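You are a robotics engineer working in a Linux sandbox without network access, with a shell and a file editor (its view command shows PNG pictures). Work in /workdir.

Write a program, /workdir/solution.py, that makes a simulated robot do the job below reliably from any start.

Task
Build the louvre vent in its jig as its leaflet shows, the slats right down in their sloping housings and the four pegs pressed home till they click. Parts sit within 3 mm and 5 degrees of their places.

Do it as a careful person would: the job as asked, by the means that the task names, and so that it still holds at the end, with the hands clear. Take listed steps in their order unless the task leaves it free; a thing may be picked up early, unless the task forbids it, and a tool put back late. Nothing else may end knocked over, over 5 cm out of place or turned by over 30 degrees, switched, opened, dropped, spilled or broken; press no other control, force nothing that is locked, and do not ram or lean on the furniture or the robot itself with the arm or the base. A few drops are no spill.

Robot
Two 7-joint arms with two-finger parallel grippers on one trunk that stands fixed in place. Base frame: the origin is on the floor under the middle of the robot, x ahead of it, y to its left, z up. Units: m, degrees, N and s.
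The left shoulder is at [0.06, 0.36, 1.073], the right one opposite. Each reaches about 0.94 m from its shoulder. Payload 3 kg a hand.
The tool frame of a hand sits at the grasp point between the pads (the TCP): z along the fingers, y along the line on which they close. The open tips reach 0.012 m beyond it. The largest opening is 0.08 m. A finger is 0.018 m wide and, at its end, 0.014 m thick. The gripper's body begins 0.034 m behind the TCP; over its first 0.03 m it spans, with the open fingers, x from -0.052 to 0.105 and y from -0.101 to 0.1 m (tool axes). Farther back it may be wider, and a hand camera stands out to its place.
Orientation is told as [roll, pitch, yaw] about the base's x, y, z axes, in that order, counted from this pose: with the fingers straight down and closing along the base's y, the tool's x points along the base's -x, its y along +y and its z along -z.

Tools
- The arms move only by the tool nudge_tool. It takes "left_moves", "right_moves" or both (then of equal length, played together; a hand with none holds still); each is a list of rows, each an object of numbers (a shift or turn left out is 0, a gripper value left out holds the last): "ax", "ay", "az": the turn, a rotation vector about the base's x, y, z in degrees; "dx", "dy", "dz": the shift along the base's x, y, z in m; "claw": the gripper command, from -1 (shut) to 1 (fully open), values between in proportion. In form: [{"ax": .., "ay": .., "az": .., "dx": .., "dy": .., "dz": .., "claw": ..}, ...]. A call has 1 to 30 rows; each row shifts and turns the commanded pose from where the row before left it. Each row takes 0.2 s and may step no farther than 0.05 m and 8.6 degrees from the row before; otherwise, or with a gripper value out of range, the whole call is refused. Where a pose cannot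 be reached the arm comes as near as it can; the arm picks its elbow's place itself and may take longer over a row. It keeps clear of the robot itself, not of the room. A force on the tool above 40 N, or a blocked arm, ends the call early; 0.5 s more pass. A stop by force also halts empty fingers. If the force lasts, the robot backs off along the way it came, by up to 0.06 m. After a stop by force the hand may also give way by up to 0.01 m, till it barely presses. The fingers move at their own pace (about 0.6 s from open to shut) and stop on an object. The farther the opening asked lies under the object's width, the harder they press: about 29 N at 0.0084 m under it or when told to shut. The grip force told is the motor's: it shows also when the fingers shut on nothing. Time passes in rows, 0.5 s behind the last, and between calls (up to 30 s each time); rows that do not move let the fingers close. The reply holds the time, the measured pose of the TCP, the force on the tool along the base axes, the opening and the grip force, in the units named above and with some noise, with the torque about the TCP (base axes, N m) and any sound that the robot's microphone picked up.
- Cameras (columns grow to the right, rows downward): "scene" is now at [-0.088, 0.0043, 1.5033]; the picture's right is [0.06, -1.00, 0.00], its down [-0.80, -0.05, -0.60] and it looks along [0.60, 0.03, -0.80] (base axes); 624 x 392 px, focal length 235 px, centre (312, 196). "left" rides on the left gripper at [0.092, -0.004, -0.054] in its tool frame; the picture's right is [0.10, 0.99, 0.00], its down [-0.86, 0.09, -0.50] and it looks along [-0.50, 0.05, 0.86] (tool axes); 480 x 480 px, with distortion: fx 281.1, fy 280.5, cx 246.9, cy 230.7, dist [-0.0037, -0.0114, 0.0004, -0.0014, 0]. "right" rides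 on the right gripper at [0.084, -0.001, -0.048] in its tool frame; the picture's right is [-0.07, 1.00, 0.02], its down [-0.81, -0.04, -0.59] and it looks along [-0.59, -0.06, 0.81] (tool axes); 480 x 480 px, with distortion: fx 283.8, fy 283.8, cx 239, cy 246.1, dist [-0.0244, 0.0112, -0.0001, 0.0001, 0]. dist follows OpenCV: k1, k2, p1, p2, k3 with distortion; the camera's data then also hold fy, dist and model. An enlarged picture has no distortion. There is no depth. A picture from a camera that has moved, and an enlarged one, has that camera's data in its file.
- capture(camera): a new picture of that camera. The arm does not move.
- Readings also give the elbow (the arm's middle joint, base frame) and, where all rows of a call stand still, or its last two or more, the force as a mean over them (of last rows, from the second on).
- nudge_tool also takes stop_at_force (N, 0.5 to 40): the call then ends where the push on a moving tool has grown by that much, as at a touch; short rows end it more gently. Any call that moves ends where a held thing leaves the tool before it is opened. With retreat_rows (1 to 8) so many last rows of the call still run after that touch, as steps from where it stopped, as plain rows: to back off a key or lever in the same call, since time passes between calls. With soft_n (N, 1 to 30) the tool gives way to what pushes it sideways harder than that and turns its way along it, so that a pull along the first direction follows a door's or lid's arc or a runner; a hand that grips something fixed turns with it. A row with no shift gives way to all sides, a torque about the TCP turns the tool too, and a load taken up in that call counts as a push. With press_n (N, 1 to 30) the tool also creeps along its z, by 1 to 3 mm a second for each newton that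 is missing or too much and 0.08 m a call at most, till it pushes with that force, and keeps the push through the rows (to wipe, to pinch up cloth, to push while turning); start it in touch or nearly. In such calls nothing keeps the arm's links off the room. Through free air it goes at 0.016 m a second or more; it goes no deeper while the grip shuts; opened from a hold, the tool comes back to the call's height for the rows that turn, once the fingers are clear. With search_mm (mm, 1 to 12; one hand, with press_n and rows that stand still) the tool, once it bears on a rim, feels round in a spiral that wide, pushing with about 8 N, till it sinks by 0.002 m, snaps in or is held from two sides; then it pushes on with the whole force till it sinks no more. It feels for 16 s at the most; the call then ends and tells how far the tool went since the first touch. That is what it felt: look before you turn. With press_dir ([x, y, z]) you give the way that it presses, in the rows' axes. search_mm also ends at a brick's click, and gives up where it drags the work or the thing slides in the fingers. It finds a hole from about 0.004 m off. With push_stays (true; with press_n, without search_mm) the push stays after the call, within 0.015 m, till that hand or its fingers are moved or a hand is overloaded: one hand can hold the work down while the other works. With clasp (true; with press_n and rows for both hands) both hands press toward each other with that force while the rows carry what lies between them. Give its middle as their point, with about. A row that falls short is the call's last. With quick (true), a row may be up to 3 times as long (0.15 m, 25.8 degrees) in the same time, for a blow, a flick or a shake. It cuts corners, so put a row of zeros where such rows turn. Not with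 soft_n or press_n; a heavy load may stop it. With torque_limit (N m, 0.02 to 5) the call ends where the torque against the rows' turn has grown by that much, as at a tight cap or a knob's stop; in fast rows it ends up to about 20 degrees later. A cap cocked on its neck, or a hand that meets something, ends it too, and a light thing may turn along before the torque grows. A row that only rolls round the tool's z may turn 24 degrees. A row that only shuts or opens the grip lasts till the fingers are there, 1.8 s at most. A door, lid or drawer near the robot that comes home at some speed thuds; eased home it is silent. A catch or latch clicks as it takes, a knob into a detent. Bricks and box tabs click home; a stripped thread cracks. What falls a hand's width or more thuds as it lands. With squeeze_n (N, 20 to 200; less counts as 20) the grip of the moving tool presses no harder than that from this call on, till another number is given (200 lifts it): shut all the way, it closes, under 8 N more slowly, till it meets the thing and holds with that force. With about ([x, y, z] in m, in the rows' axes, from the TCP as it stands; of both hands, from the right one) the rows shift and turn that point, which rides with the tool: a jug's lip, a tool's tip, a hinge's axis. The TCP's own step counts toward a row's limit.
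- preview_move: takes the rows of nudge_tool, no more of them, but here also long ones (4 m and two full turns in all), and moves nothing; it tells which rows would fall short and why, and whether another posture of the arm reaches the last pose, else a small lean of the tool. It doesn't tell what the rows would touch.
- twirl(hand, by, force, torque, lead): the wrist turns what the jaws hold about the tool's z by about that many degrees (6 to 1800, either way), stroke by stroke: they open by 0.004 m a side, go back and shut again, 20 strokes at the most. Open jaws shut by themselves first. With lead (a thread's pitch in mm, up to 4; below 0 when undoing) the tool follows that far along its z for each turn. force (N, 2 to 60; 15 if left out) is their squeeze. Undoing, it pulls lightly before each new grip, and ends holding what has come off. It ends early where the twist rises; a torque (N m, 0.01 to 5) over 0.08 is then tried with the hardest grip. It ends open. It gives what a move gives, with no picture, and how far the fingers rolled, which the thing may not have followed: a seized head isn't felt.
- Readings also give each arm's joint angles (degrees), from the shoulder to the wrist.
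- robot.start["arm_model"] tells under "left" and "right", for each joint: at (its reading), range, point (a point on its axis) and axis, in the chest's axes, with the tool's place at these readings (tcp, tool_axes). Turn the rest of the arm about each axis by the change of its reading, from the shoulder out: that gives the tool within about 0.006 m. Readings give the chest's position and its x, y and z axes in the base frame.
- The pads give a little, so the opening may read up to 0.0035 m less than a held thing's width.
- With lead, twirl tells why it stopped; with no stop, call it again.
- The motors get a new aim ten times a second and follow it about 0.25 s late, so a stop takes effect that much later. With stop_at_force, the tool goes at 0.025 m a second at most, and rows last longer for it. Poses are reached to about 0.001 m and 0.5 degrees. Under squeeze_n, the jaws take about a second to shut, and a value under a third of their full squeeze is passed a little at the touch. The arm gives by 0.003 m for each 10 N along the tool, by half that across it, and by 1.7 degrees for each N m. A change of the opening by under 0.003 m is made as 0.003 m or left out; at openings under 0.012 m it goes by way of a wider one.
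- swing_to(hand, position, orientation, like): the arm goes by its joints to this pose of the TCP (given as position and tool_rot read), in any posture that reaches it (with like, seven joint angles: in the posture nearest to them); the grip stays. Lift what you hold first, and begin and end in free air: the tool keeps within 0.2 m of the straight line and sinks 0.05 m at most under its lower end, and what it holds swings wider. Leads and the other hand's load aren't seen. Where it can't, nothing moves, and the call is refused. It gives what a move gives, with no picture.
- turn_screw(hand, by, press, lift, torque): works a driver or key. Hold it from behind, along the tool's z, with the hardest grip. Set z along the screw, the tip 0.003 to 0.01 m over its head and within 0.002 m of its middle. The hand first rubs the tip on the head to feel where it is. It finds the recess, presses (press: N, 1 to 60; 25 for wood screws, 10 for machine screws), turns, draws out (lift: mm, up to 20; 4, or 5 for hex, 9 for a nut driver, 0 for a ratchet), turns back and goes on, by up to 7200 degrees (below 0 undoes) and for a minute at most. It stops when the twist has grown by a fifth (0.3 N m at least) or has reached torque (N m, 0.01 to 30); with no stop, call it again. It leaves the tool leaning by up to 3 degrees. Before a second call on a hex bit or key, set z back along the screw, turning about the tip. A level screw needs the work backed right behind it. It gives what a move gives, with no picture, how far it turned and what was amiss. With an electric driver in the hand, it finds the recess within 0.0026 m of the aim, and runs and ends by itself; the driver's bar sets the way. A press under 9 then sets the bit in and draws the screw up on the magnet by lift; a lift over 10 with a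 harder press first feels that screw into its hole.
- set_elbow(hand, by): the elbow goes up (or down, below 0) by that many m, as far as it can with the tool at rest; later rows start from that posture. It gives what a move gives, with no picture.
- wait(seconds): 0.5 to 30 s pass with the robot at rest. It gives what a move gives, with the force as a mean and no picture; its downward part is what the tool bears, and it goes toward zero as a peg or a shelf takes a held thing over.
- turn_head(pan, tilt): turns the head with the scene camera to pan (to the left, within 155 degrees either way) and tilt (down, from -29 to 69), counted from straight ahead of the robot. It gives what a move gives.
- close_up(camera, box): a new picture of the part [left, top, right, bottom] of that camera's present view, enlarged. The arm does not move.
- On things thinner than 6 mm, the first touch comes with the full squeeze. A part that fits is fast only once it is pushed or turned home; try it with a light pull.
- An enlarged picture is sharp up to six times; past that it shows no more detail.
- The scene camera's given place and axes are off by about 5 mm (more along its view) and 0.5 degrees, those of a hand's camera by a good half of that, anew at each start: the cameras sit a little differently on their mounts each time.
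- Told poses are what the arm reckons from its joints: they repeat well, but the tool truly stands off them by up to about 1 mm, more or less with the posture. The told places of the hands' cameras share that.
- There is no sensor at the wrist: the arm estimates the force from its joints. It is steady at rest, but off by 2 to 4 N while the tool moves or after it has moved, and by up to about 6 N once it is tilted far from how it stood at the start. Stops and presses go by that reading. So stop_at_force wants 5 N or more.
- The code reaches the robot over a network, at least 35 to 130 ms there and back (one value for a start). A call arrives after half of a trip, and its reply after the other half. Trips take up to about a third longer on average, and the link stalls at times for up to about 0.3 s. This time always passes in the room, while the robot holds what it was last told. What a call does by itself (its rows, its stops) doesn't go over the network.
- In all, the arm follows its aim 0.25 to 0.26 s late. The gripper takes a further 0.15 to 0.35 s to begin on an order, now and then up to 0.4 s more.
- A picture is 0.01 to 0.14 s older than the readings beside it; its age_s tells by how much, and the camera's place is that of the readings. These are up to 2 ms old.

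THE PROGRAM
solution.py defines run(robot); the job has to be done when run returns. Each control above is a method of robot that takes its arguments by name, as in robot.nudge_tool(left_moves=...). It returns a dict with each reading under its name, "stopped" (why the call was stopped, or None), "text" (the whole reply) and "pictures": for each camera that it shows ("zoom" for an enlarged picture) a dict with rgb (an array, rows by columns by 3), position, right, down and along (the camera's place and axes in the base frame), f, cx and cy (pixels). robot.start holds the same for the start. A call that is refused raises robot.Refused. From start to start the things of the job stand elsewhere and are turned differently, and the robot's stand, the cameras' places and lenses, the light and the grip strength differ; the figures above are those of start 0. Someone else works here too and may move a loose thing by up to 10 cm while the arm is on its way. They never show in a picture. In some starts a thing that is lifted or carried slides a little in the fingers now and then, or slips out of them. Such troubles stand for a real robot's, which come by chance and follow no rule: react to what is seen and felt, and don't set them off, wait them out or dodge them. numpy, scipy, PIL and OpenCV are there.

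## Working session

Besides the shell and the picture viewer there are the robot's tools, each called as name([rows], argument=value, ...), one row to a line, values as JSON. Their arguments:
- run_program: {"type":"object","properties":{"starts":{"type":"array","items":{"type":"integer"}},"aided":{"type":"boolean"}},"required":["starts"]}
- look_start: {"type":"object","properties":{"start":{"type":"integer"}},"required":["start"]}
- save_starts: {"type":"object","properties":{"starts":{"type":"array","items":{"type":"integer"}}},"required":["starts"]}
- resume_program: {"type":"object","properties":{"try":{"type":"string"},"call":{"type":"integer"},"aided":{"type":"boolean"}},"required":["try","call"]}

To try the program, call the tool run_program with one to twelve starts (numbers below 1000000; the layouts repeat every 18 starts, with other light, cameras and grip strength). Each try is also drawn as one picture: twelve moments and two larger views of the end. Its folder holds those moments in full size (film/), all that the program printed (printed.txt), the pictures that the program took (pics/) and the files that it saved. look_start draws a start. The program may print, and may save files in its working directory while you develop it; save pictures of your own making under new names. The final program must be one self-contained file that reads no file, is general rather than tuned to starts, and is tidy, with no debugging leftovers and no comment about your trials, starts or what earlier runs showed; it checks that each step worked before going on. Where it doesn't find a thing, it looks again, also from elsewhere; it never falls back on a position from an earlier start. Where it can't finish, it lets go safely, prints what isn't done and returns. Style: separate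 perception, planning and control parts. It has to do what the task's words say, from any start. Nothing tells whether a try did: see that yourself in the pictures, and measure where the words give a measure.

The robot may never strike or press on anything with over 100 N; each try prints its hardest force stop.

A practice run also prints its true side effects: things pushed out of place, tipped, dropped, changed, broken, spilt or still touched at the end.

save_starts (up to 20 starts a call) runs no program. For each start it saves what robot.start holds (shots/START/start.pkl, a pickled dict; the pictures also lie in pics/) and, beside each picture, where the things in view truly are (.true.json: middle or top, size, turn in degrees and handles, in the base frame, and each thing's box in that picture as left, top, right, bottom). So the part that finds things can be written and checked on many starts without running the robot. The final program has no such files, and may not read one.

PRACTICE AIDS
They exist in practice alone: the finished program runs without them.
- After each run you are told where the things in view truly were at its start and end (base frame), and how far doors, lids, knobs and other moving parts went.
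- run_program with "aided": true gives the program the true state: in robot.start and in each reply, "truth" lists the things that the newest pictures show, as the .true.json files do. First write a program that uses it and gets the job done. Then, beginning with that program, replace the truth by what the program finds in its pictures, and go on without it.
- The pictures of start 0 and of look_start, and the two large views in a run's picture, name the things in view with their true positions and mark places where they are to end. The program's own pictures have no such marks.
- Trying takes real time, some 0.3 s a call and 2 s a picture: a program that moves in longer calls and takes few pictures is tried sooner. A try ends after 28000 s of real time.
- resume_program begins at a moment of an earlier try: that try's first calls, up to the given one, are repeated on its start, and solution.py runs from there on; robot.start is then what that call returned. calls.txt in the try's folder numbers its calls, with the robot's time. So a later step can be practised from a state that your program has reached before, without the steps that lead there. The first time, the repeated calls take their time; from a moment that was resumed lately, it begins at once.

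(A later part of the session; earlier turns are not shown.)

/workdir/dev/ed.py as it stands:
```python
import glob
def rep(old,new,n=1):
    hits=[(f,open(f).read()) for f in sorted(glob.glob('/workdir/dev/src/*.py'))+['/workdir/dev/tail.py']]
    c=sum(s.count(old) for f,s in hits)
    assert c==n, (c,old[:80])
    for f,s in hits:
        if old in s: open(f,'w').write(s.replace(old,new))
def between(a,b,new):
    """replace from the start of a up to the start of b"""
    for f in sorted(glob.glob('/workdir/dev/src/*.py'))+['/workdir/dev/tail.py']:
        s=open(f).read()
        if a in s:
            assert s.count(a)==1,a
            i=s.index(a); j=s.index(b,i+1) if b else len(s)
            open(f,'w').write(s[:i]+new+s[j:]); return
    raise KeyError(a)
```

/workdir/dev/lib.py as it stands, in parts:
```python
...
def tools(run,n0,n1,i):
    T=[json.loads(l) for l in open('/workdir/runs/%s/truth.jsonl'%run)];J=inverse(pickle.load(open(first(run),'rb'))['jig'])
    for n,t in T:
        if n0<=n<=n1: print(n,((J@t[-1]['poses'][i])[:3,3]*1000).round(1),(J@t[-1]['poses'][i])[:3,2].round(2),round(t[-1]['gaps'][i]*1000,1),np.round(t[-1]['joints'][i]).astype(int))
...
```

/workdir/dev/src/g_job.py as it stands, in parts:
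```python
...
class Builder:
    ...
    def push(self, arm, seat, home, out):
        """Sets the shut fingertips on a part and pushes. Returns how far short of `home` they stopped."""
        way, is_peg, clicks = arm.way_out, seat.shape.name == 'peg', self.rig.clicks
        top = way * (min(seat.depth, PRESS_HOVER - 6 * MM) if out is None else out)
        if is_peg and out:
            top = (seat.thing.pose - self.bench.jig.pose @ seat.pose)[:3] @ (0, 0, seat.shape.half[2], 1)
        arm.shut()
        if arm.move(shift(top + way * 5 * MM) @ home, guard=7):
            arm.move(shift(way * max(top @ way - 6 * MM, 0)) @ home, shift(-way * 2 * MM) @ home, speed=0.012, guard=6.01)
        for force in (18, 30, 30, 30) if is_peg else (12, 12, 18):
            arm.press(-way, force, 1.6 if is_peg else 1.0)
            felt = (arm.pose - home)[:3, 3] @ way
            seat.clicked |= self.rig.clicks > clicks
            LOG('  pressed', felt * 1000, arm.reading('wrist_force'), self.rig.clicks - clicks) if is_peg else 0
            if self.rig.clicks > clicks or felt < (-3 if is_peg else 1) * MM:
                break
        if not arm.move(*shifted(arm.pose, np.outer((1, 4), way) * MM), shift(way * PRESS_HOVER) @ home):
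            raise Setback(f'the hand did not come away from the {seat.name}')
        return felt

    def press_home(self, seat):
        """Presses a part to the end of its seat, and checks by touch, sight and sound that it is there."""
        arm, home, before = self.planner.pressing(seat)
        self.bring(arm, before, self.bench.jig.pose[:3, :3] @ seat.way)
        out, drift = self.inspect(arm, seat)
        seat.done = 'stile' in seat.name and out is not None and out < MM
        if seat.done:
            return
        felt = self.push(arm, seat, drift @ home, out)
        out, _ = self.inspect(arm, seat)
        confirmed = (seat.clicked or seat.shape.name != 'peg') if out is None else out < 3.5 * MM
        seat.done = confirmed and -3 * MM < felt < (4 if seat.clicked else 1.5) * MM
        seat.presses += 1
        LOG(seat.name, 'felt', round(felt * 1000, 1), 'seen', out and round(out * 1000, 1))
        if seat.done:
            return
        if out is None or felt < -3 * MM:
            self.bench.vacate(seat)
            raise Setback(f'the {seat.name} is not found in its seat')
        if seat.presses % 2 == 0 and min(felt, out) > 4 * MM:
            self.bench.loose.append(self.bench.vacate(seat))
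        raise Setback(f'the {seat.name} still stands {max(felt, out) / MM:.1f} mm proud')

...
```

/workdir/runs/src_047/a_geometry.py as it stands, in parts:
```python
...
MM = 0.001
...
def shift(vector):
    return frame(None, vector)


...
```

```bash
cd /workdir; cat dev/src/c_scene.py; cat dev/lib.py
```

```text
@dataclass(eq=False)
class Thing:
    shape: Shape
    pose: np.ndarray

    @property
    def solid(self):
        return self.shape.solid.moved(self.pose)

    @property
    def fallen(self):
        return self.shape.name != 'peg' and bool(self.pose[2, 2] < 0.7)

    @property
    def across(self):
        """The short axis that lies most nearly level."""
        return int((np.abs(self.pose[2, :3]) + (self.shape.half == self.shape.half.max())).argmin())

    @property
    def way(self):
        """Whence fingers can slide down its sides: from straight above, unless it leans."""
        sides = self.pose[:3, self.across] * (self.shape.name != 'peg')
        return unit(Z - sides * sides[2])


@dataclass(eq=False)
class Seat:
    """A part's place in the jig's frame. It comes in against `way`, and meets its mates `depth` before the end."""
    name: str
    shape: Shape
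    pose: np.ndarray
    way: np.ndarray
    depth: float
    open_side: np.ndarray
    mates: tuple = ()
    thing: Thing = None
    presses: int = 0
    clicked: bool = False
    done: bool = False

    def twins(self):
        """The poses of the part that are as good as one another, as turns in its own frame."""
        if self.shape.name == 'peg':
            return [turn(Z, degrees) for degrees in range(0, 360, 30)]
        return [turn(Z, degrees) for degrees in range(0, 360, self.shape.period)]

    def misfit(self, pose):
        """How far a part at this pose stands out of the seat, and how far beside it: its worst corner, a peg's tip."""
        off = inverse(self.pose) @ pose
        if self.shape.name == 'peg':
            corners = [-Z * self.shape.half]
        else:
            corners = Boxes(np.eye(4), self.shape.half).corners()[0]
            off = min((off @ twin for twin in self.twins()), key=lambda p: angle(p, np.eye(4)))
        moves = (apply(off, corners) - corners) @ self.pose[:3, :3].T
        out = moves @ self.way
        return float(np.abs(out).max()), float(np.linalg.norm(moves - np.outer(out, self.way), axis=1).max())


def vent_seats(scale):
    """The seats, in the leaflet's steps: stiles, slats, rails, pegs."""
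    u = scale * MM
    slat, rail, peg = slat_shape(scale), rail_shape(scale), peg_shape(scale)
    slope = turn(X, SLOPE)
    sides, ends = (('left', -1), ('right', 1)), (('back', 1), ('front', -1))

    def at(x, y, z):
        return shift(np.array((x, y, BOARD + z)) * u)

    stiles = [Seat(f'{side} stile', stile_shape(f'{side} stile', scale, -x), at(x * STILE_X, 0, 20), Z, 10 * u, X * x)
              for side, x in sides]
    slats = [Seat(f'slat {k + 1}', slat, at(0, k * HOUSING_PITCH - 49.5, 23) @ slope, slope[:3, 2], 44 * u,
                  slope[:3, 1], stiles) for k in (3, 2, 1, 0)]
    rails = [Seat(f'{end} rail', rail, at(0, y * RAIL_Y, 20), Z, 20 * u, Y * y, stiles) for end, y in ends]
    pegs = [Seat(f'{end} {side} peg', peg, at(x * STILE_X, y * RAIL_Y, 29), Z, 36 * u, X * 0, [under])
            for (end, y), under in zip(ends, rails) for side, x in sides[::-1]]
    return [stiles, *([seat] for seat in slats), rails, pegs]


class Bench:
    """What is known of the bench: the jig, its seats, the loose parts and whatever else is in the way."""

    SURE, LIKELY, FAINT = 0.8, 0.68, 0.5

    def __init__(self, jig, scale):
        self.holders, self.loose, self.mistaken = [], [], []
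        self.leaflet, self.clutter, self.relief = None, Boxes(), np.nan
        self.set_jig(jig, scale)

    def set_jig(self, pose, scale):
        self.jig, self.scale = Thing(jig_shape(scale), pose), scale
        self.steps = vent_seats(scale)
        self.seats = sum(self.steps, [])
        self.holder_shapes = Counter([block_shape(scale), rack_shape(scale)])

    def holding(self, name):
        return [holder for holder in self.holders if holder.shape.name == name]

    def parts_for(self, seats):
        return [thing for thing in self.loose if any(thing.shape is seat.shape for seat in seats)]

    def bears(self, shape, poses, margin=0.01):
        """For each pose, whether a part there is well within the bench's top."""
        local = inverse(self.jig.pose) @ poses
        corners = shape.solid.grown(margin).corners().reshape(-1, 3) @ local[:, :3, :3].transpose(0, 2, 1)
        return BENCH.distance_to((corners + local[:, None, :3, 3]) * (1, 1, 0)).max(1) < MM

    def forget(self, thing):
        """Drops a loose part that has proved a false find; what misleads twice isn't believed again."""
        self.loose.remove(thing)
        self.mistaken.append(thing)

    def vacate(self, seat):
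        """Takes a seat for empty, and the parts that rested on it for loose. Returns the part that was in it."""
        self.loose += [self.vacate(other) for other in self.seats if other.thing and seat in other.mates]
        thing, seat.thing, seat.done, seat.clicked = seat.thing, None, False, False
        return thing

    def placed(self):
        return [seat.thing for seat in self.seats if seat.thing]

    def open_step(self):
        """The first step that isn't done."""
        return next((step for step in self.steps if not all(seat.done for seat in step)), [])

    def open_seats(self):
        return [seat for seat in self.open_step() if not seat.done]

    def things(self, without=()):
        return [t for t in (self.jig, self.leaflet, *self.holders, *self.loose, *self.placed()) if t not in without]

    def solids(self, without=()):
        return sum((thing.solid for thing in self.things(without)), Boxes())

    def cover(self, without=()):
        return sum((thing.shape.core.moved(thing.pose) for thing in self.things(without)), Boxes())

    def tall(self):
        return BENCH_BACK.moved(self.jig.pose) + TRUNK + self.leaflet.solid

    def obstacles(self, without=()):
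        return self.solids(without) + self.clutter + self.tall()

    def grid(self, step, far=0.38):
        """Points on the bench within the arms' range, in the jig's frame."""
        return np.stack(np.meshgrid(np.arange(-0.32, far, step), np.arange(-0.23, 0.24, step), 0.0), -1)[:, :, 0]

    def missing(self):
        """How many things of each shape haven't been found."""
        wanted = Counter(seat.shape for seat in self.seats if not seat.thing) + self.holder_shapes
        return wanted - Counter(thing.shape for thing in self.loose + self.holders)

    def green_limit(self, view):
        """The greenness that tells the bench's top from wood in this picture."""
        return np.nanpercentile(view.sample(view.greenness, apply(self.jig.pose, self.grid(0.01))), 85) - 0.09

    def find_leaflet(self, view):
        """Fits the leaflet; if it isn't made out, a long one is taken to stand right behind the jig."""
        guess = self.jig.pose @ shift(Y * (self.jig.shape.half[1] + 6 * MM))
        seen = max((locate(view, leaflet_shape(half), guess, doubt(22, 7, 0.5, 0.4, 1.5), about=guess)
                    for half in range(188, 228, 3)), key=lambda s: s.score)
        if seen.score < 0.55:
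            seen = Sighting(leaflet_shape(235), guess @ shift(-6 * MM * Y))
        self.leaflet = Thing(seen.shape, seen.pose)

    def check(self, view, thing, hand=Boxes(), slack=4):
        """Looks for a loose thing where it was: as it usually rests, unless it clearly fits better otherwise."""
        shape, cover, turned = thing.shape, self.cover([thing]) + hand, slack * 0.04 / thing.shape.half.max()
        propped = locate(view, shape, thing.pose, doubt(slack, slack, slack / 2, slack / 2, turned), cover)
        drops = [(self.jig.pose @ rest - thing.pose)[2, 3] for rest in shape.rests]
        if np.abs(drops).min() > 2.5 * MM:
            return propped
        if any(shape.solid.gaps(thing.pose, rack.solid)[0] > 0.01 for rack in self.holding('rack')):
            drops = drops[-1:]
        usual, *others = (locate(view, shape, shift(Z * drop) @ thing.pose, doubt(slack, slack, 0.5, 0.3, turned), cover)
                          for drop in drops)
        resting = best_of([usual] + [seen for seen in others if seen.score > usual.score + 0.03])
        return propped if propped.score > resting.score + 0.08 else resting

    def in_seat(self, seat, view, hand):
        """Looks for a part in its seat: at any depth and, the farther it stands out, also cocked or leaning."""
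        shape, home, cover = seat.shape, self.jig.pose @ seat.pose, hand + self.cover([seat.thing])
        up, found = shift(Z * shape.half[2]), []
        for out in np.arange(0, seat.depth + MM, 2 * MM):
            foot = home @ shift(Z * out) @ inverse(up)
            shown = shown_edges(view, shape, foot @ up, cover)
            poses = np.array([foot @ turn(X, lean) @ turn(Y, cock) @ up
                              for lean in (range(-12, 13, 3) if out > 7 * MM else [0])
                              for cock in np.arange(-9, 10, 1.5) if np.radians(abs(cock)) * shape.half[0] <= out])
            if len(shown):
                likeliest = poses[rough_scores(view, shape, shown, poses, 2 * MM).argmax()]
                found += [locate(view, shape, guess, doubt(0.6, 0.6 + out / MM / 20, 1, 2, 0.5), cover, foot)
                          for guess in (foot @ up, likeliest)]

        def merit(seen):
            proud, beside = seat.misfit(inverse(self.jig.pose) @ seen.pose)
            return seen.score - 0.1 * proud / seat.depth - (beside > (3 if shape.name in ('peg', 'slat') else 11) * MM)

        return max([Sighting(shape, home)] + found, key=merit)

    def is_gone(self, seat, view, hand=Boxes()):
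        """Whether a fitted bar fails to show in its seat."""
        seen = locate(view, seat.shape, seat.thing.pose, doubt(1.5, 1.5, 1, 1, 0.5), hand + self.cover([seat.thing]))
        return seat.shape.name != 'peg' and len(seen.shown) > 25 and seen.score < self.FAINT

    def take_in(self, view, hand=Boxes(), tipped=False):
        """Forgets loose parts that are gone from their places, and searches the view for all that are missing."""
        for thing in list(self.loose):
            seen = self.check(view, thing, hand)
            if seen.score > self.LIKELY:
                thing.pose = seen.pose
            elif seen.score < self.FAINT and len(seen.shown) > 20 and view.pixel_size(thing.pose[:3, 3]) < 1.2 * MM:
                self.loose.remove(thing)
        for seat in self.open_seats():
            if not seat.thing and self.missing()[seat.shape]:
                seen = self.in_seat(seat, view, hand)
                seat.thing = Thing(seen.shape, seen.pose) if seen.score > self.SURE else None
        shapes = [shape for shape in self.missing() if not (tipped and shape.name == 'rack')]
        for thing in self.things() if shapes else ():
            self.explain(view, thing, hand)
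        for small in (False, True):
            self.accept([seen for shape in shapes if (shape.name == 'peg') == small
                         for seen in self.candidates(view, shape, hand, tipped and shape.name != 'block')], view, hand)

    def explain(self, view, thing, hand):
        shown = shown_edges(view, thing.shape, thing.pose, self.cover([thing]) + hand)
        ends = thing.shape.points[shown, None] + thing.shape.directions[shown, None] * [[-4 * MM], [4 * MM]]
        view.explain(apply(thing.pose, ends))

    def candidates(self, view, shape, hand, tipped):
        """Sightings of a shape as it usually stands or, if it may be `tipped`, lying anyhow and on anything."""
        step, count = {'peg': (3 * MM, 24), 'slat': (4 * MM, 20)}.get(shape.name, (5 * MM, 10))
        cover, solids, green, found = self.cover() + hand, self.solids(), self.green_limit(view), []
        spots = apply(self.jig.pose, self.grid(step, 0.30 if tipped else 0.33).reshape(-1, 3))
        for rest in shape.rests[:1] + (shape.odd_rests + shape.leans) * tipped:
            for height in (0, 0.014, 0.046) if tipped else [0]:
                middles = spots + rest[:3, 3] + Z * height
                middles = middles[view.sample(view.greenness, middles) < green]
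                middles = middles[~cover.hide(middles, view.eye)]
                if height:
                    middles = middles[solids.distance_to(middles - rest[:3, 3]) < min(shape.half.max(), 0.03)]
                found += search(view, shape, rest, middles - rest[:3, 3], step, green, count if not found else 8,
                                doubt(3, 3, 0.7, 0.3, 3), cover)
        found = [seen for seen in found if shape.solid.gaps(seen.pose, solids)[0] > -0.012]
        if tipped and found:
            for i in distinct(np.array([s.pose for s in found]), np.array([s.score for s in found]), 8, 0.015, 180):
                found += locate_propped(view, found[i], cover, solids, BENCH.moved(self.jig.pose))
        for block in self.holding('block') if shape.name == 'peg' else ():
            holes = [block.pose @ shift((X * x + Z * 8) * shape.unit) for x in BLOCK_HOLES]
            found += [locate(view, shape, hole, doubt(1, 1, 1.5, 1, 1), cover) for hole in holes]
        return found

    def is_plausible(self, seen):
        """Whether one more of its kind is wanted, and it has room and something to rest on where it was seen."""
        if seen.score < self.FAINT or not self.missing()[seen.shape]:
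            return False
        misled = sum(wrong.shape is seen.shape and distance(seen.pose, wrong.pose) < 0.015 for wrong in self.mistaken)
        holders = self.holding('block') if seen.shape.name == 'peg' and seen.pose[2, 2] > 0.9 else ()
        gap = seen.shape.solid.gaps(seen.pose, self.solids(holders))[0]
        lift = seen.shape.solid.moved(inverse(self.jig.pose) @ seen.pose).bottom()
        stands = lift < 7 * MM and np.abs(seen.pose[2, :3]).max() > 0.98
        return misled < 2 and gap > -3.5 * MM and (stands or gap < 9 * MM)

    def accept(self, sightings, view, hand):
        """Takes the best sightings for things. Each is weighed anew against those before it, which may hide it."""
        for enough in (self.SURE, self.LIKELY):
            sightings = sorted(sightings, key=lambda seen: -seen.score)
            for i, seen in enumerate(sightings):
                if self.is_plausible(seen):
                    sightings[i] = seen = self.check(view, Thing(seen.shape, seen.pose), hand, 1)
                in_sight = len(seen.shown) / (1 + seen.shape.facing(apply(inverse(seen.pose), view.eye)).sum())
                if seen.score > enough + 0.35 * max(0, 0.65 - in_sight) and self.is_plausible(seen):
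                    thing = Thing(seen.shape, seen.pose)
                    (self.holders if seen.shape in self.holder_shapes else self.loose).append(thing)
                    self.explain(view, thing, hand)

    def map_clutter(self, view, hand=Boxes(), anew=False):
        """Boxes round whatever else stands beyond the jig (the slats' rack, another kit). Each view pares them down."""
        step = 6 * MM
        cells = self.grid(step, 0.46)
        (x, y, _), points, green = cells.transpose(2, 0, 1), apply(self.jig.pose, cells), self.green_limit(view)
        known = sum((t.solid.grown((12 if t.shape.name == 'block' else 3) * MM) for t in self.things()), hand)
        ground = view.sample(view.greenness, points)
        ground[known.hide(points.reshape(-1, 3) + Z * MM, view.eye).reshape(x.shape)] = np.nan
        filled = binary_opening((ground < green) & (x > 0.11) & (y < 0.12), np.ones((2, 2)))
        ceiling = np.where(x < 0.31, 0.018, np.where(x < 0.38, 0.042, 0.056))
        heights = ground * 0
        for level in np.arange(0.004, 0.05, 0.008):
            heights[filled & ~(view.sample(view.greenness, points + Z * level) > green)] = level + 0.012
        self.relief = np.fmin(np.minimum(heights, ceiling), np.nan if anew else self.relief)
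        spans = []
        for row, levels in zip(cells.transpose(1, 0, 2), np.nan_to_num(self.relief).T):
            for height, run in itertools.groupby(zip(levels, row), key=lambda cell: cell[0]):
                run = [cell for _, cell in run]
                if height:
                    spans.append((run[0] - (X + Y) * step / 2, run[-1] + (X + Y) * step / 2 + Z * height))
        self.clutter = Boxes.spanning(*spans).moved(self.jig.pose) if spans else Boxes()

    def anchor(self, view, cover, without=()):
        """Sets a hand camera's view right by the jig and the parts in it. Returns where the arm takes the room to be."""
        home = inverse(self.jig.pose)
        members = [self.jig] + [thing for thing in self.placed() if thing not in without]
        whole = joined_shape([(thing.shape, home @ thing.pose) for thing in members])
        seen = locate(view, whole, self.jig.pose, doubt(1.2, 1.2, 1.0, 0.15, 0.15),
                      cover + self.cover([*members, *without]), about=shift(view.eye))
        if seen.score < 0.35:
            return np.eye(4)
        drift = seen.pose @ home
        view.pose = inverse(drift) @ view.pose
        return drift

    def play_of(self, seat, view, cover):
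        """Measures the seat's mates again, and returns the shift that their play gives the seat."""
        shifts = []
        for mate in seat.mates:
            seen = locate(view, mate.shape, mate.thing.pose, doubt(0.4, 0.4, 0.2, 0.1, 0.2),
                          cover + self.cover([mate.thing]))
            if seen.score > 0.5:
                mate.thing.pose = seen.pose
            shifts.append((mate.thing.pose - self.jig.pose @ mate.pose)[:3, 3])
        return shift(np.mean(shifts, 0) * (1, 1, 0)) if shifts else np.eye(4)


def find_jig(view, height):
    """Likely poses of the jig on a bench of about this height, best first."""
    spots = np.stack(np.meshgrid(np.arange(0.3, 0.9, 0.01), np.arange(-0.6, 0.6, 0.01), height), -1).reshape(-1, 3)
    green = np.nanpercentile(view.sample(view.greenness, spots), 93) - 0.12
    found = [seen for scale in (0.97, 1.03)
             for seen in search(view, jig_shape(scale), np.eye(4), spots, 0.01, green, 5, doubt(6, 6, 0.1, 0.001, 3))]
    poses = np.reshape([seen.pose @ turn(Z, 180 * (seen.pose[0, 0] < 0)) for seen in found], (-1, 4, 4))
    return poses[distinct(poses, np.array([seen.score for seen in found]), 3, 0.03, 180)]


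import sys; sys.path.insert(0,"/workdir/dev")
import glob,json,time,pickle,sys
for _f in sorted(glob.glob('/workdir/dev/src/*.py')): exec(compile(open(_f).read(),_f,'exec'))
np.set_printoptions(precision=3,suppress=True,linewidth=170)
def pic(f):
    p=json.load(open(f[:-3]+'json'));p['rgb']=cv2.imread(f)[...,::-1].copy();return p
def draw(view,sights,im=None,col=(255,0,255)):
    im=np.clip(view.image,0,255).astype(np.uint8)[...,::-1].copy() if im is None else im
    for s in sights:
        if len(s.shown)==0: continue
        for q in view.project(apply(s.pose,s.shape.points[s.shown])): cv2.circle(im,tuple((q*16).astype(int)),10,col,-1,cv2.LINE_AA,4)
        cv2.putText(im,'%s %.2f'%(s.shape.name[:4],s.score),tuple(view.project(s.pose[:3,3]).astype(int)),0,.4,(0,255,255),1)
    return im
def sheet(ims,cols,out='/workdir/pics/a.png',h=None):
    if h: ims=[cv2.resize(i,None,fx=h/i.shape[0],fy=h/i.shape[0],interpolation=cv2.INTER_AREA) for i in ims]
    H=max(i.shape[0] for i in ims);W=max(i.shape[1] for i in ims);M=np.zeros((-(-len(ims)//cols)*H,cols*W,3),np.uint8)
    for k,i in enumerate(ims): M[k//cols*H:,k%cols*W:][:i.shape[0],:i.shape[1]]=i
    cv2.imwrite(out,M)
from P import rawpic
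class FakeRobot:
    class Refused(Exception): pass
def state(f,start=None):
    """Builder from a saved state"""
    import re
    s=pickle.load(open(f,'rb')); start=start or re.search(r'start(\d+)',f).group(1)
    r=FakeRobot(); r.start=pickle.load(open('/workdir/shots/%d/start.pkl'%(int(start)%18),'rb'))
    b=Builder(r); b.rig.readings.update(s['readings']); b.rig.head_mount=s['head']
    for a,(m,p,w,br) in zip(b.arms,s['arms']): a.mount,a.parking,a.at_work,a.bracket=m,p,w,br
    B=b.bench=Bench(s['jig'],s['scale']); sh={x.shape.name:x.shape for x in B.seats}
    B.loose=[Thing(sh[n],p) for n,p in s['loose']]
    for x,p,d in zip(B.seats,s['placed'],s['done']):
        x.thing=None if p is None else Thing(x.shape,p); x.done=d
    for n,(h,p) in s['fix'].items():
        if n=='leaflet': B.leaflet=Thing(leaflet_shape(h[0]/MM),p)
        elif 'comb' not in n: B.holders.append(Thing(next(x for x in B.holder_shapes if x.name==n.strip()),p))
    B.relief=s.get('relief',np.nan)
    B.clutter=Boxes(*s['clutter']); b.planner=Planner(B,b.arms); return b
def plot(b,k=900,extra=()):
    B=b.bench; im=np.full((int(.46*k),int(.8*k),3),255,np.uint8); H=inverse(B.jig.pose)
    def box(bx,col,fill=False):
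        for c in bx.moved(H).corners():
            q=cv2.convexHull(((c[:,:2]*(1,-1)+(.33,.2))*k).astype(np.int32)); cv2.fillPoly(im,[q],col) if fill else cv2.polylines(im,[q],True,col)
    for i in range(len(B.clutter.poses)): g=int(225-B.clutter.halves[i,2]*4000); box(B.clutter[[i]],(g,g,g),True)
    for t in B.things(): box(t.solid,(0,0,255) if t in B.loose else (0,120,0))
    box(BENCH.moved(B.jig.pose),(0,0,0))
    for e in extra: box(e,(255,0,0))
    return im
def last(run): return sorted(glob.glob('/workdir/runs/%s/s*.pkl'%run),key=lambda f:int(f.split('/s')[-1][:-4]))[-1]
def show(f,only=None):
    b=state(f);B=b.bench;P=b.planner;H=inverse(B.jig.pose)
    if only is not None: B.loose=[t for t in B.loose if abs((H@t.pose)[0,3]-only)<.012]
    t0=time.time();m=P.next_move(B.open_seats());print('%.1fs'%(time.time()-t0),m and (m.thing.shape.name,m.arm.side,float(round(m.cost,1)),float(round(m.grip.width*1000)),(H@m.thing.pose)[:2,3],(H@m.landing.pose)[:2,3]))
    return b,m
def first(run): return sorted(glob.glob('/workdir/runs/%s/s*.pkl'%run),key=lambda f:int(f.split('/s')[-1][:-4]))[0]
def newest(s): return [os.path.basename(d) for d in sorted(glob.glob('/workdir/runs/*_start*')) if int(d.split('start')[-1].split('_')[0])%18==s and glob.glob(d+'/s0*.pkl')][-1]
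import os
def dry(f,verbose=False):
    """plans the whole job from a saved state, moving things by decree"""
    b=state(f);B=b.bench;P=b.planner;H=inverse(B.jig.pose);out=[];R=b.rig.readings
    B.find_leaflet(sview(f.split('/')[-2],int(f.split('/s')[-1][:-4]),b));B.leaflet.pose=B.leaflet.pose@shift(-Y*float(os.environ.get('NEAR',0))*MM)
    def swing(arm,s,e): R[arm.side+'_joint angles']=e
    Arm.swing=swing
    old=P.route
    def route(*a):
        t=time.time();p=old(*a)
        if time.time()-t>2 or not p or len(p)>2: out.append('<%s%d %.0fs>'%('B'*(len(a)>3),len(p or []),time.time()-t))
        return p
    P.route=route
    for a in b.arms: a.parking=P.parking(a);swing(a,0,a.parking);a.at_work=False
    out.append('park %.2f'%b.arms[0].kinematics.forward(b.arms[0].parking)[0][0,1,3])
    try:
      for k in range(int(os.environ.get('K',30))):
        seats=B.open_seats()
        if not seats or not B.parts_for(seats): break
        m=P.next_move(seats)
        if not m: out.append('NO WAY %s'%[((H@t.pose)[:2,3]*1000).round().tolist() for t in B.parts_for(seats)]);break
        a=m.arm;out.append('%s%s%s%.0f'%(a.side[0].upper(),m.thing.shape.name.split()[-1][:2],'' if m.landing.seat else '/' if m.landing.raked else '>' if m.track is None else '~',m.cost))
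        if verbose: print(out[-1],(H@m.thing.pose)[:2,3],(H@m.landing.pose)[:2,3],m.grip.pose[:3,3],m.landing.rise)
        R[a.side+'_finger_gap']=.08;b.bring(a,m.over_part)
        if m.grip.width:
            R[a.side+'_finger_gap']=m.grip.width;B.loose.remove(m.thing);b.move,b.held=m,inverse(m.grip.pose);b.bring(a,m.over_landing);b.move=None
            if not m.landing.seat: B.loose.append(m.thing)
        if m.landing.raked: m.landing.raked.pose=shift(m.landing.stroke-unit(m.landing.stroke)*.005)@m.landing.raked.pose;continue
        m.thing.pose=m.landing.pose
        s=m.landing.seat
        if s:
            m.thing.pose=B.jig.pose@s.pose;s.thing=m.thing;a,_,j=P.pressing(s);b.bring(a,j);s.done=True
      for a in b.arms: b.park(a)
    except Setback as e: out.append('SETBACK %s'%e)
    print(' '.join(out),'| left',sum(not s.done for s in B.seats),flush=True);return b
def zoomplot(b,k=2000,extra=(),x=(.13,.43),y=(-.2,.1)):
    im=plot(b,k,extra); return im[int((.2-y[1])*k):int((.2-y[0])*k),int((.33+x[0])*k):int((.33+x[1])*k)]
def V(run,n): return cv2.imread('/workdir/runs/%s/v%03d.jpg'%(run,n))
def S(run,n): return '/workdir/runs/%s/s%03d.pkl'%(run,n)
def hview(run,n,b=None):
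    """hand view taken at (my) call n, with the mount of the arm at work"""
    import re
    b=b or state(last(run));d='/workdir/runs/'+run
    k=n-(sum(int(m)<n for m in re.findall(r'#(\d+) \w+ was refused',open(d+'/log.txt').read())) if run<'030' else 0)
    p=pic(rawpic(d,k));t=[json.loads(l) for l in open(d+'/truth.jsonl')];t=[x for m,x in t if m<=n][-1][-1]
    i=int(np.argmin([np.linalg.norm(np.array(q)[:3,3]-p['position']) for q in t['poses']]));a=b.arms[i]
    v=View(p,a.mount);v.hand=a.hand(t['gaps'][i])[5:-1].grown(MM).moved(np.array(t['poses'][i]));return v

def sview(run,n,b):
    """head view joined from the tiles that end at (my) call n"""
    import re
    d='/workdir/runs/'+run
    k=n-(sum(int(m)<n for m in re.findall(r'#(\d+) \w+ was refused',open(d+'/log.txt').read())) if run<'030' else 0)
    ps=[]
    while 1:
        try: p=pic(rawpic(d,k))
        except ValueError: break
        ps.insert(0,p);k-=1
    return View.joined(ps,b.rig.head_mount)

def combs(b):
    """adds the rack to an old state"""
    B=b.bench
    if B.holding('rack'): return b
    B.holders+=[Thing(next(x for x in B.holder_shapes if x.name=='rack'),B.jig.pose@shift((.2145-.05*B.scale,.029,0)))]
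    c=(inverse(B.jig.pose)@B.clutter.poses)[:,:3,3]
    B.clutter=B.clutter[~((c[:,0]<.3)&(c[:,1]>-.07))]
    B.clutter=B.clutter.moved(shift(Z*(B.jig.pose[2,3]-B.clutter.bottom()))); return b
_state=state
state=lambda *a: combs(_state(*a))

def truth(run,n,word,b):
    T=[json.loads(l) for l in open('/workdir/runs/%s/truth.jsonl'%run)];J=inverse(b.bench.jig.pose)
    return ['%d %d %d t%d'%(*(J@[*x['centre'],1])[:3]*1000,x.get('tilt',0)) for x in [t for k,t in T if k<=n][-1] if word in x['name']]
def desc(B,t):
    p=inverse(B.jig.pose)@t.pose;return '%d %d %d t%d'%(*p[:3,3]*1000,np.degrees(np.arccos(np.clip(p[2,2],-1,1))))
def refind(run,n,word,head=True,sn=None):
    """forgets all loose parts of a kind and searches the view again"""
    b=state(S(run,sn or n));B=b.bench;v=sview(run,n,b) if head else hview(run,n,b)
    B.loose=[t for t in B.loose if word not in t.shape.name];seen=[];old=B.check
    def acc(*a):
        seen.append(old(*a));return seen[-1]
    B.holders=B.holding('block');combs(b);B.check=acc;t0=time.time();B.take_in(v,Boxes() if head else v.hand,tipped=True)
    got=[max((s for s in seen if s.pose is t.pose),key=lambda s:s.score) for t in B.loose if word in t.shape.name]
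    print(run,n,'%ds'%(time.time()-t0),[desc(B,s)+' %.2f'%s.score for s in got],'| true',truth(run,n,word,b));return b,v,got
def cands(b,v,word,k=5):
    B=b.bench;sh=[s.shape for s in B.seats if word in s.shape.name][0]
    f=sorted(B.candidates(v,sh,getattr(v,'hand',Boxes()),True),key=lambda s:-s.score)[:k]
    print('  ',[desc(B,s)+' %.2f g%d'%(s.score,1000*s.shape.solid.gaps(s.pose,B.solids()+BENCH.moved(B.jig.pose))[0]) for s in f]);return f
def pegstate(L,keep=2):
    b=state(first(newest(L)));B=b.bench;P=b.planner;R=b.rig.readings
    for a in b.arms: a.parking=P.parking(a);R[a.side+'_joint angles']=a.parking;a.at_work=False
    for s in B.seats[:12-keep]: s.thing=Thing(s.shape,B.jig.pose@s.pose);s.done=True
    pegs=sorted([t for t in B.loose if t.shape.name=='peg'],key=lambda t:-min(np.linalg.norm(t.pose[:3,3]-a.kinematics.shoulder) for a in b.arms))
    B.loose=pegs;return b
def tools(run,n0,n1,i):
    T=[json.loads(l) for l in open('/workdir/runs/%s/truth.jsonl'%run)];J=inverse(pickle.load(open(first(run),'rb'))['jig'])
    for n,t in T:
        if n0<=n<=n1: print(n,((J@t[-1]['poses'][i])[:3,3]*1000).round(1),(J@t[-1]['poses'][i])[:3,2].round(2),round(t[-1]['gaps'][i]*1000,1),np.round(t[-1]['joints'][i]).astype(int))
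LOGS=[]
```

```bash
cd /workdir; head -c 600 runs/051_start120/calls.txt; echo; sed -n '298,306p' runs/051_start120/calls.txt | cut -c1-420; echo; sed -n '377,382p' runs/051_start110/calls.txt | cut -c1-420; echo; sed -n '663,670p' runs/051_start109/calls.txt | cut -c1-420; ls runs/051_start120 | grep -v '^v\|^s[0-9]'
```

```text
1 2.8 s nudge_tool
2 2.9 s close_up
3 3.0 s close_up
4 4.9 s close_up
5 6.8 s swing_to
6 9.9 s swing_to
7 15.1 s swing_to
8 16.3 s wait
9 16.4 s close_up
10 17.9 s swing_to
11 19.2 s wait
12 19.3 s close_up
13 23.6 s swing_to
14 24.8 s wait
15 24.9 s close_up
16 26.4 s swing_to
17 27.6 s wait
18 27.7 s close_up
19 30.4 s swing_to
20 31.6 s wait
21 31.7 s close_up
22 34.1 s swing_to
23 35.3 s wait
24 35.4 s close_up
25 42.0 s swing_to
26 44.3 s swing_to
27 47.3 s swing_to
28 48.5 s wait
29 48.6 s close_up
30 50.1 s swing_to
31 51.3 s wait
32 51.4 s close_up
33 54.5 s swing_to
34 55.7 s wait
35 
298 476.9 s wait
299 476.9 s close_up
300 479.1 s nudge_tool
301 481.1 s nudge_tool
302 482.9 s nudge_tool
303 484.5 s nudge_tool
304 486.3 s nudge_tool
305 487.9 s nudge_tool
306 489.1 s wait

377 540.9 s close_up
378 543.3 s nudge_tool
379 545.4 s nudge_tool
380 547.2 s nudge_tool
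381 548.8 s nudge_tool
382 550.6 s nudge_tool

663 1105.5 s nudge_tool
664 1106.9 s nudge_tool
665 1108.9 s nudge_tool
666 1111.1 s nudge_tool
667 1113.3 s nudge_tool
668 1114.2 s nudge_tool
669 1116.3 s nudge_tool
670 1118.3 s swing_to
calls.txt
film
film.png
log.txt
pics
printed.txt
solution.py
truth.jsonl
```

```bash
cd /workdir; grep -h "HARD" runs/04[4-9]*/log.txt runs/05*/log.txt | cut -c1-150 | sed 's/^ *#[0-9]* //' | sort | uniq -c | sort -rn | head -20; grep -c "felt" runs/051*/log.txt
```

```text
      2 HARD stopped (left hand): the arm was blocked; the commanded pose is now the measured one
      2 HARD stopped (left hand): the arm was blocked (forearm on something outside); the commanded pose is now the measured one
      1 HARD stopped in row 6 (left hand): the force on the tool passed its limit at 40 N (the readings are from after the stop); the commanded pose i
      1 HARD stopped in row 5 (left hand): the force on the tool passed its limit at 40 N (the readings are from after the stop); the commanded pose i
      1 HARD stopped in row 4 (right hand): the force on the tool passed its limit at 40 N (the readings are from after the stop); the commanded pose i
      1 HARD stopped in row 2 (left hand): the force on the tool passed its limit at 58 N (the readings are from after the stop); the commanded pose i
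      1 HARD stopped in row 1 (left hand): the force on the tool passed its limit at 42 N (the readings are from after the stop); the commanded pose i
      1 HARD stopped in row 1 (left hand): the force on the tool passed its limit at 40 N (the readings are from after the stop); the commanded pose i
runs/051_start108/log.txt:10
runs/051_start109/log.txt:9
runs/051_start110/log.txt:11
runs/051_start112/log.txt:10
runs/051_start115/log.txt:9
runs/051_start119/log.txt:11
runs/051_start120/log.txt:9
runs/051_start121/log.txt:10
```

```bash
cd /workdir; dev/L 120 | awk '/^ #29[0-9]|^ *#30[0-9]|^ *#31[0-9]|felt/' | head -24; echo; dev/R <<'E'
tools('051_start120',299,306,0); tools('051_start120',299,306,1)
print()
tools('051_start110',378,383,0); tools('051_start110',378,383,1)
print()
tools('051_start109',662,670,0)
E
dev/L 109 | grep -A8 -E '#66[0-2]'
```

```text
slat 4 felt 0.7 seen 10.8
slat 4 felt 0.5 seen 11.2
slat 4 felt 1.2 seen 11
slat 4 felt 1 seen 11.5
slat 4 felt 1 seen 11.2
slat 4 felt 1.1 seen 11.3
slat 4 felt 1 seen 11.4
 #290 inspect slat 4 [68 66] out 11.13 [1.1 0.7 9.9 -1.3 0.9 -0.1]
slat 4 felt 1 seen 11.1
 #299 inspect slat 4 [69 71] out 5.94 [1.4 0.2 4.8 -0.7 0.9 0.1]
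   #302 HARD stopped in row 6 (left hand): the force on the tool passed its limit at 40 N (the readings are from after the stop); the commanded pose is now the measured o
 #307 inspect slat 4 [67 66] out 12.97 [1.1 0.9 11.6 -1.2 1 -0.1]
slat 4 felt 0.8 seen 13
#307 SETBACK the slat 4 still stands 13 mm proud

299 [-0.1  1.9 94.7] [-0.    0.64 -0.76] 79.7 [  18   35    0  111  -44   60 -127]
300 [-0.1  1.9 94.7] [-0.    0.64 -0.76] 0.0 [  18   35    0  111  -44   60 -127]
301 [-0.8 25.4 68. ] [ 0.01  0.64 -0.77] 0.0 [  17   37   -1  112  -46   56 -126]
302 [-0.9 31.6 60.8] [ 0.01  0.64 -0.77] 3.2 [  16   37   -1  112  -47   55 -126]
303 [ 0.1 31.7 60.4] [ 0.01  0.64 -0.77] 0.0 [  16   38   -1  112  -47   55 -126]
304 [-1.   6.4 91.2] [ 0.01  0.64 -0.77] 0.0 [  18   34    0  112  -45   59 -127]
305 [-1.1  6.7 91.1] [ 0.    0.64 -0.77] 79.9 [  18   34    0  112  -44   59 -127]
306 [-1.1  6.7 91.1] [ 0.    0.64 -0.77] 79.9 [  18   34    0  112  -44   59 -127]
299 [-247.8 -639.3  522. ] [ 0.  0. -1.] 79.9 [  2 -39  -3 130  -2  89  -1]
300 [-247.8 -639.3  522. ] [ 0.  0. -1.] 79.9 [  2 -39  -3 130  -2  89  -1]
301 [-247.7 -639.3  522. ] [ 0.  0. -1.] 79.9 [  2 -39  -3 130  -2  89  -1]
302 [-247.7 -639.3  522. ] [ 0.  0. -1.] 79.9 [  2 -39  -3 130  -2  89  -1]
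303 [-248.  -639.4  522. ] [ 0.  0. -1.] 79.9 [  2 -39  -3 130  -2  89  -1]
304 [-247.7 -639.3  522. ] [ 0.  0. -1.] 79.9 [  2 -39  -3 130  -2  89  -1]
305 [-247.8 -639.3  522. ] [ 0.  0. -1.] 79.9 [  2 -39  -3 130  -2  89  -1]
306 [-247.8 -639.3  522. ] [ 0.  0. -1.] 79.9 [  2 -39  -3 130  -2  89  -1]

378 [ -0.5 -92.4 110.5] [ 0.  0. -1.] 0.0 [  20   26    4  123   -4   31 -145]
379 [  0.5 -93.2  72.9] [ 0.  0. -1.] 0.0 [  20   31    4  122   -5   27 -144]
380 [  0.  -92.6  66.5] [-0.01  0.   -1.  ] 10.0 [  20   32    4  122   -5   27 -144]
381 [  0.4 -93.   66.4] [-0.  0. -1.] 0.0 [  20   32    4  122   -5   27 -144]
382 [ -0.1 -93.  106.1] [-0.01  0.   -1.  ] 0.0 [  19   26    6  123   -4   31 -144]
383 [ -0.2 -92.9 106.1] [-0.01  0.   -1.  ] 79.5 [  19   26    6  123   -4   31 -144]
378 [-241.8 -566.7  521.5] [ 0.  0. -1.] 80.0 [  2 -39  -4 130  -2  89  -1]
379 [-241.8 -566.7  521.5] [ 0.  0. -1.] 80.0 [  2 -39  -4 130  -2  89  -1]
380 [-241.8 -566.7  521.5] [ 0.  0. -1.] 80.0 [  2 -39  -4 130  -2  89  -1]
381 [-242.1 -566.6  521.6] [ 0.  0. -1.] 80.0 [  2 -39  -4 130  -2  89  -1]
382 [-241.6 -566.7  521.4] [ 0.  0. -1.] 80.0 [  2 -39  -4 130  -2  89  -1]
383 [-241.8 -566.7  521.5] [ 0.  0. -1.] 80.0 [  2 -39  -4 130  -2  89  -1]

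662 [-71.2  92.3 125.5] [ 0. -0. -1.] 79.7 [ 49  11 -31 148  15  23  74]
663 [-71.2  92.3 125.5] [ 0. -0. -1.] 0.0 [ 49  11 -31 148  15  23  74]
664 [-72.5  92.1 106. ] [ 0.  0. -1.] 0.0 [ 48  14 -28 148  19  21  71]
665 [-69.9  91.2  96.4] [-0.01  0.01 -1.  ] 0.0 [ 46  16 -26 146  21  20  69]
666 [-69.7  90.7  89.5] [-0.01  0.   -1.  ] 0.0 [ 45  18 -25 146  23  19  68]
667 [-69.9  90.5  80.3] [-0.  0. -1.] 0.0 [ 44  19 -23 146  25  18  66]
668 [-68.9  89.8  80.6] [-0.  0. -1.] 9.8 [ 44  19 -23 146  25  18  66]
669 [-69.6  90.4 114.9] [-0.  0. -1.] 0.0 [ 48  13 -29 147  17  22  72]
670 [-110.7  -47.5  162.3] [ 0.03 -0.06 -1.  ] 0.0 [ 40   8  -7 143   5  26  39]
 #662 inspect back left peg [76 79] out 20.02 [0 -0.1 20 0.1 -0.5 0]
  pressed 8.63 [-2.5 -0.1 14] 0
   #667 ['heard: snap']
  pressed -0.57 [-7.1 1.5 32.2] 1
   #668 nudge_tool row 2 (left hand): F passed its limit at 58 N (the readings []
   #668 HARD stopped in row 2 (left hand): the force on the tool passed its limit at 58 N (the readings are from after the stop); the commanded pose is now the measured o
#668 SETBACK the hand did not come away from the back left peg
#676 take_in 0s missing {}
 #680 inspect back left peg [78 86] out 0.24 [0.3 0.2 0.2 0.5 0.3 0]
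```

```bash
cd /workdir/dev; python3 - <<'E'
from ed import *
rep('''        confirmed = (seat.clicked or seat.shape.name != 'peg') if out is None else out < 3.5 * MM
        seat.done = confirmed and -3 * MM < felt < (4 if seat.clicked else 1.5) * MM
''','''        seen_home = out is not None and out < 2 * MM
        allowed = 4 if seat.clicked else 1.5 + seen_home * (seat.shape.name != 'peg')
        seat.done = -3 * MM < felt < allowed * MM and (seen_home or seat.clicked or seat.shape.name != 'peg')
''')
rep('''        if seat.done:
            return
        if out is None or felt < -3 * MM:''','''        if seat.done:
            seat.thing.pose = seat.thing.pose if seen_home else self.bench.jig.pose @ seat.pose
            return
        if out is None or felt < -3 * MM:''')
rep("for force in (18, 30, 30, 30) if is_peg else (12, 12, 18):","for force in (15, 20, 25, 30, 30, 30) if is_peg else (12, 12, 18):")
rep("shift(-way * 2 * MM) @ home, speed=0.012, guard=6.01)","shift(-way * 2 * MM) @ home, speed=0.008, guard=6.01)")
E
cd ..; W=190 dev/L 115 | awk '/peg/||f{f=1;print}' | grep -v "sight\|pressed\|heard\|inspect" | cut -c1-190 | head -90
```

```text
#456 PLAN 11s right peg [0.22 -0.17] -> [-0.14 -0.17] cost 5.56 grip [-7 0 18] w14 s0 tilts [15 15] rise 0
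 #465 take 0.93 [0.3 0 -0.9 -0.2 0.1 0] gap 13.2
   #471 nudge_tool row 6 (right hand): F changed by as much as was asked; the  []
#473 PLAN 8s left peg [-0.14 -0.17] -> back right peg cost 3.44 grip [-7 0 23] w14 s0 tilts [15 70] rise 25
 #483 take 0.91 [0.1 0.1 0.2 0.5 0 0] gap 13.2
back right peg felt -0.1 seen 0.6
#512 PLAN 7s right peg [0.14 -0.13] -> [-0.02 -0.17] cost 5.64 grip [-5 0 17] w14 s14 tilts [2 1] rise 0
 #525 take 0.93 [0.3 0.1 1 0.2 -0.1 0] gap 13.2
#537 take_in 7s missing {}
#537 PLAN 6s right peg [-0.02 -0.17] -> back left peg cost 2.35 grip [-8 0 21] w14 s0 tilts [42 42] rise 18
 #546 take 0.92 [-0.2 -0.2 -0.3 0.2 0 0] gap 13.2
back left peg felt -0.2 seen 0.2
#574 PLAN 6s right peg [0.08 -0.14] -> [-0.08 -0.17] cost 3.85 grip [-9 -2 1] w51 s0 tilts [16 16] rise 0
 #583 take 0.93 [0 0.1 0.3 -0.2 0 0] gap 50.4
   #589 nudge_tool row 6 (right hand): F changed by as much as was asked; the  []
#595 take_in 8s missing {}
#595 PLAN 19s right peg [-0.08 -0.17] -> front right peg cost 1.6 grip [-8 0 20] w14 s0 tilts [30 54] rise 18
 #604 take 0.94 [0.1 0.2 -0.3 0.1 0 0] gap 13.2
front right peg felt 0.1 seen 0.4
#636 take_in 0s missing {}
#636 SETBACK there is no way to bring a part to the front left peg
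#644 take_in 16s missing {}
#647 take_in 0s missing {}
#650 take_in 0s missing {}
#653 take_in 0s missing {}
#656 take_in 0s missing {}
#659 take_in 0s missing {}
#662 take_in 0s missing {}
#665 take_in 0s missing {}
#669 take_in 0s missing {}
#672 take_in 0s missing {}
#672 SETBACK there is no way to bring a part to the front left peg
#679 take_in 16s missing {}
#682 take_in 0s missing {}
#685 take_in 0s missing {}
#688 take_in 0s missing {}
#691 take_in 0s missing {}
#694 take_in 0s missing {}
#697 take_in 0s missing {}
#700 take_in 0s missing {}
#704 take_in 0s missing {}
#704 PLAN 10s left peg [0.24 -0.08] -> [0.16 -0.08] cost 14.52 grip [-15 -12 -37] w0 s0 tilts [44 44] rise 0
   #707 swing off [22 73 0 56 5 7 -186] [20 74 3 56 -2 7 -182]
#712 SETBACK the peg is not where it was seen
#720 take_in 17s missing {}
#723 take_in 0s missing {}
#726 take_in 0s missing {}
#729 take_in 0s missing {}
#732 take_in 0s missing {}
#735 take_in 0s missing {}
#738 take_in 0s missing {}
#741 take_in 0s missing {}
#745 take_in 0s missing {}
#745 PLAN 10s left peg [0.24 -0.08] -> [0.16 -0.08] cost 14.69 grip [-15 -12 -37] w0 s0 tilts [44 44] rise 0
#753 SETBACK the peg is not where it was seen
#761 take_in 17s missing {}
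#764 take_in 0s missing {}
#767 take_in 0s missing {}
#770 take_in 0s missing {}
#773 take_in 0s missing {}
#776 take_in 0s missing {}
#779 take_in 0s missing {}
#782 take_in 0s missing {}
#786 take_in 0s missing {}
#791 take_in 0s missing {}
#791 SETBACK there is no way to bring a part to the front left peg
#799 take_in 17s missing {}
#802 take_in 0s missing {}
#805 take_in 0s missing {}
#808 take_in 0s missing {}
#811 take_in 0s missing {}
#814 take_in 0s missing {}
#817 take_in 0s missing {}
#820 take_in 0s missing {}
#824 take_in 0s missing {}
#824 PLAN 15s left peg [0.23 -0.08] -> [0.15 -0.08] cost 6.76 grip [-15 -8 -37] w0 s0 tilts [38 38] rise 0
#832 SETBACK the peg is not where it was seen
#840 take_in 17s missing {}
#843 take_in 0s missing {}
#846 take_in 0s missing {}
#849 take_in 0s missing {}
#852 take_in 0s missing {}
#855 take_in 0s missing {}
#858 take_in 0s missing {}
#861 take_in 0s missing {}
#865 take_in 0s missing {}
#870 take_in 0s missing {}
#870 SETBACK there is no way to bring a part to the front left peg
#878 take_in 17s missing {}
#881 take_in 0s missing {}
```

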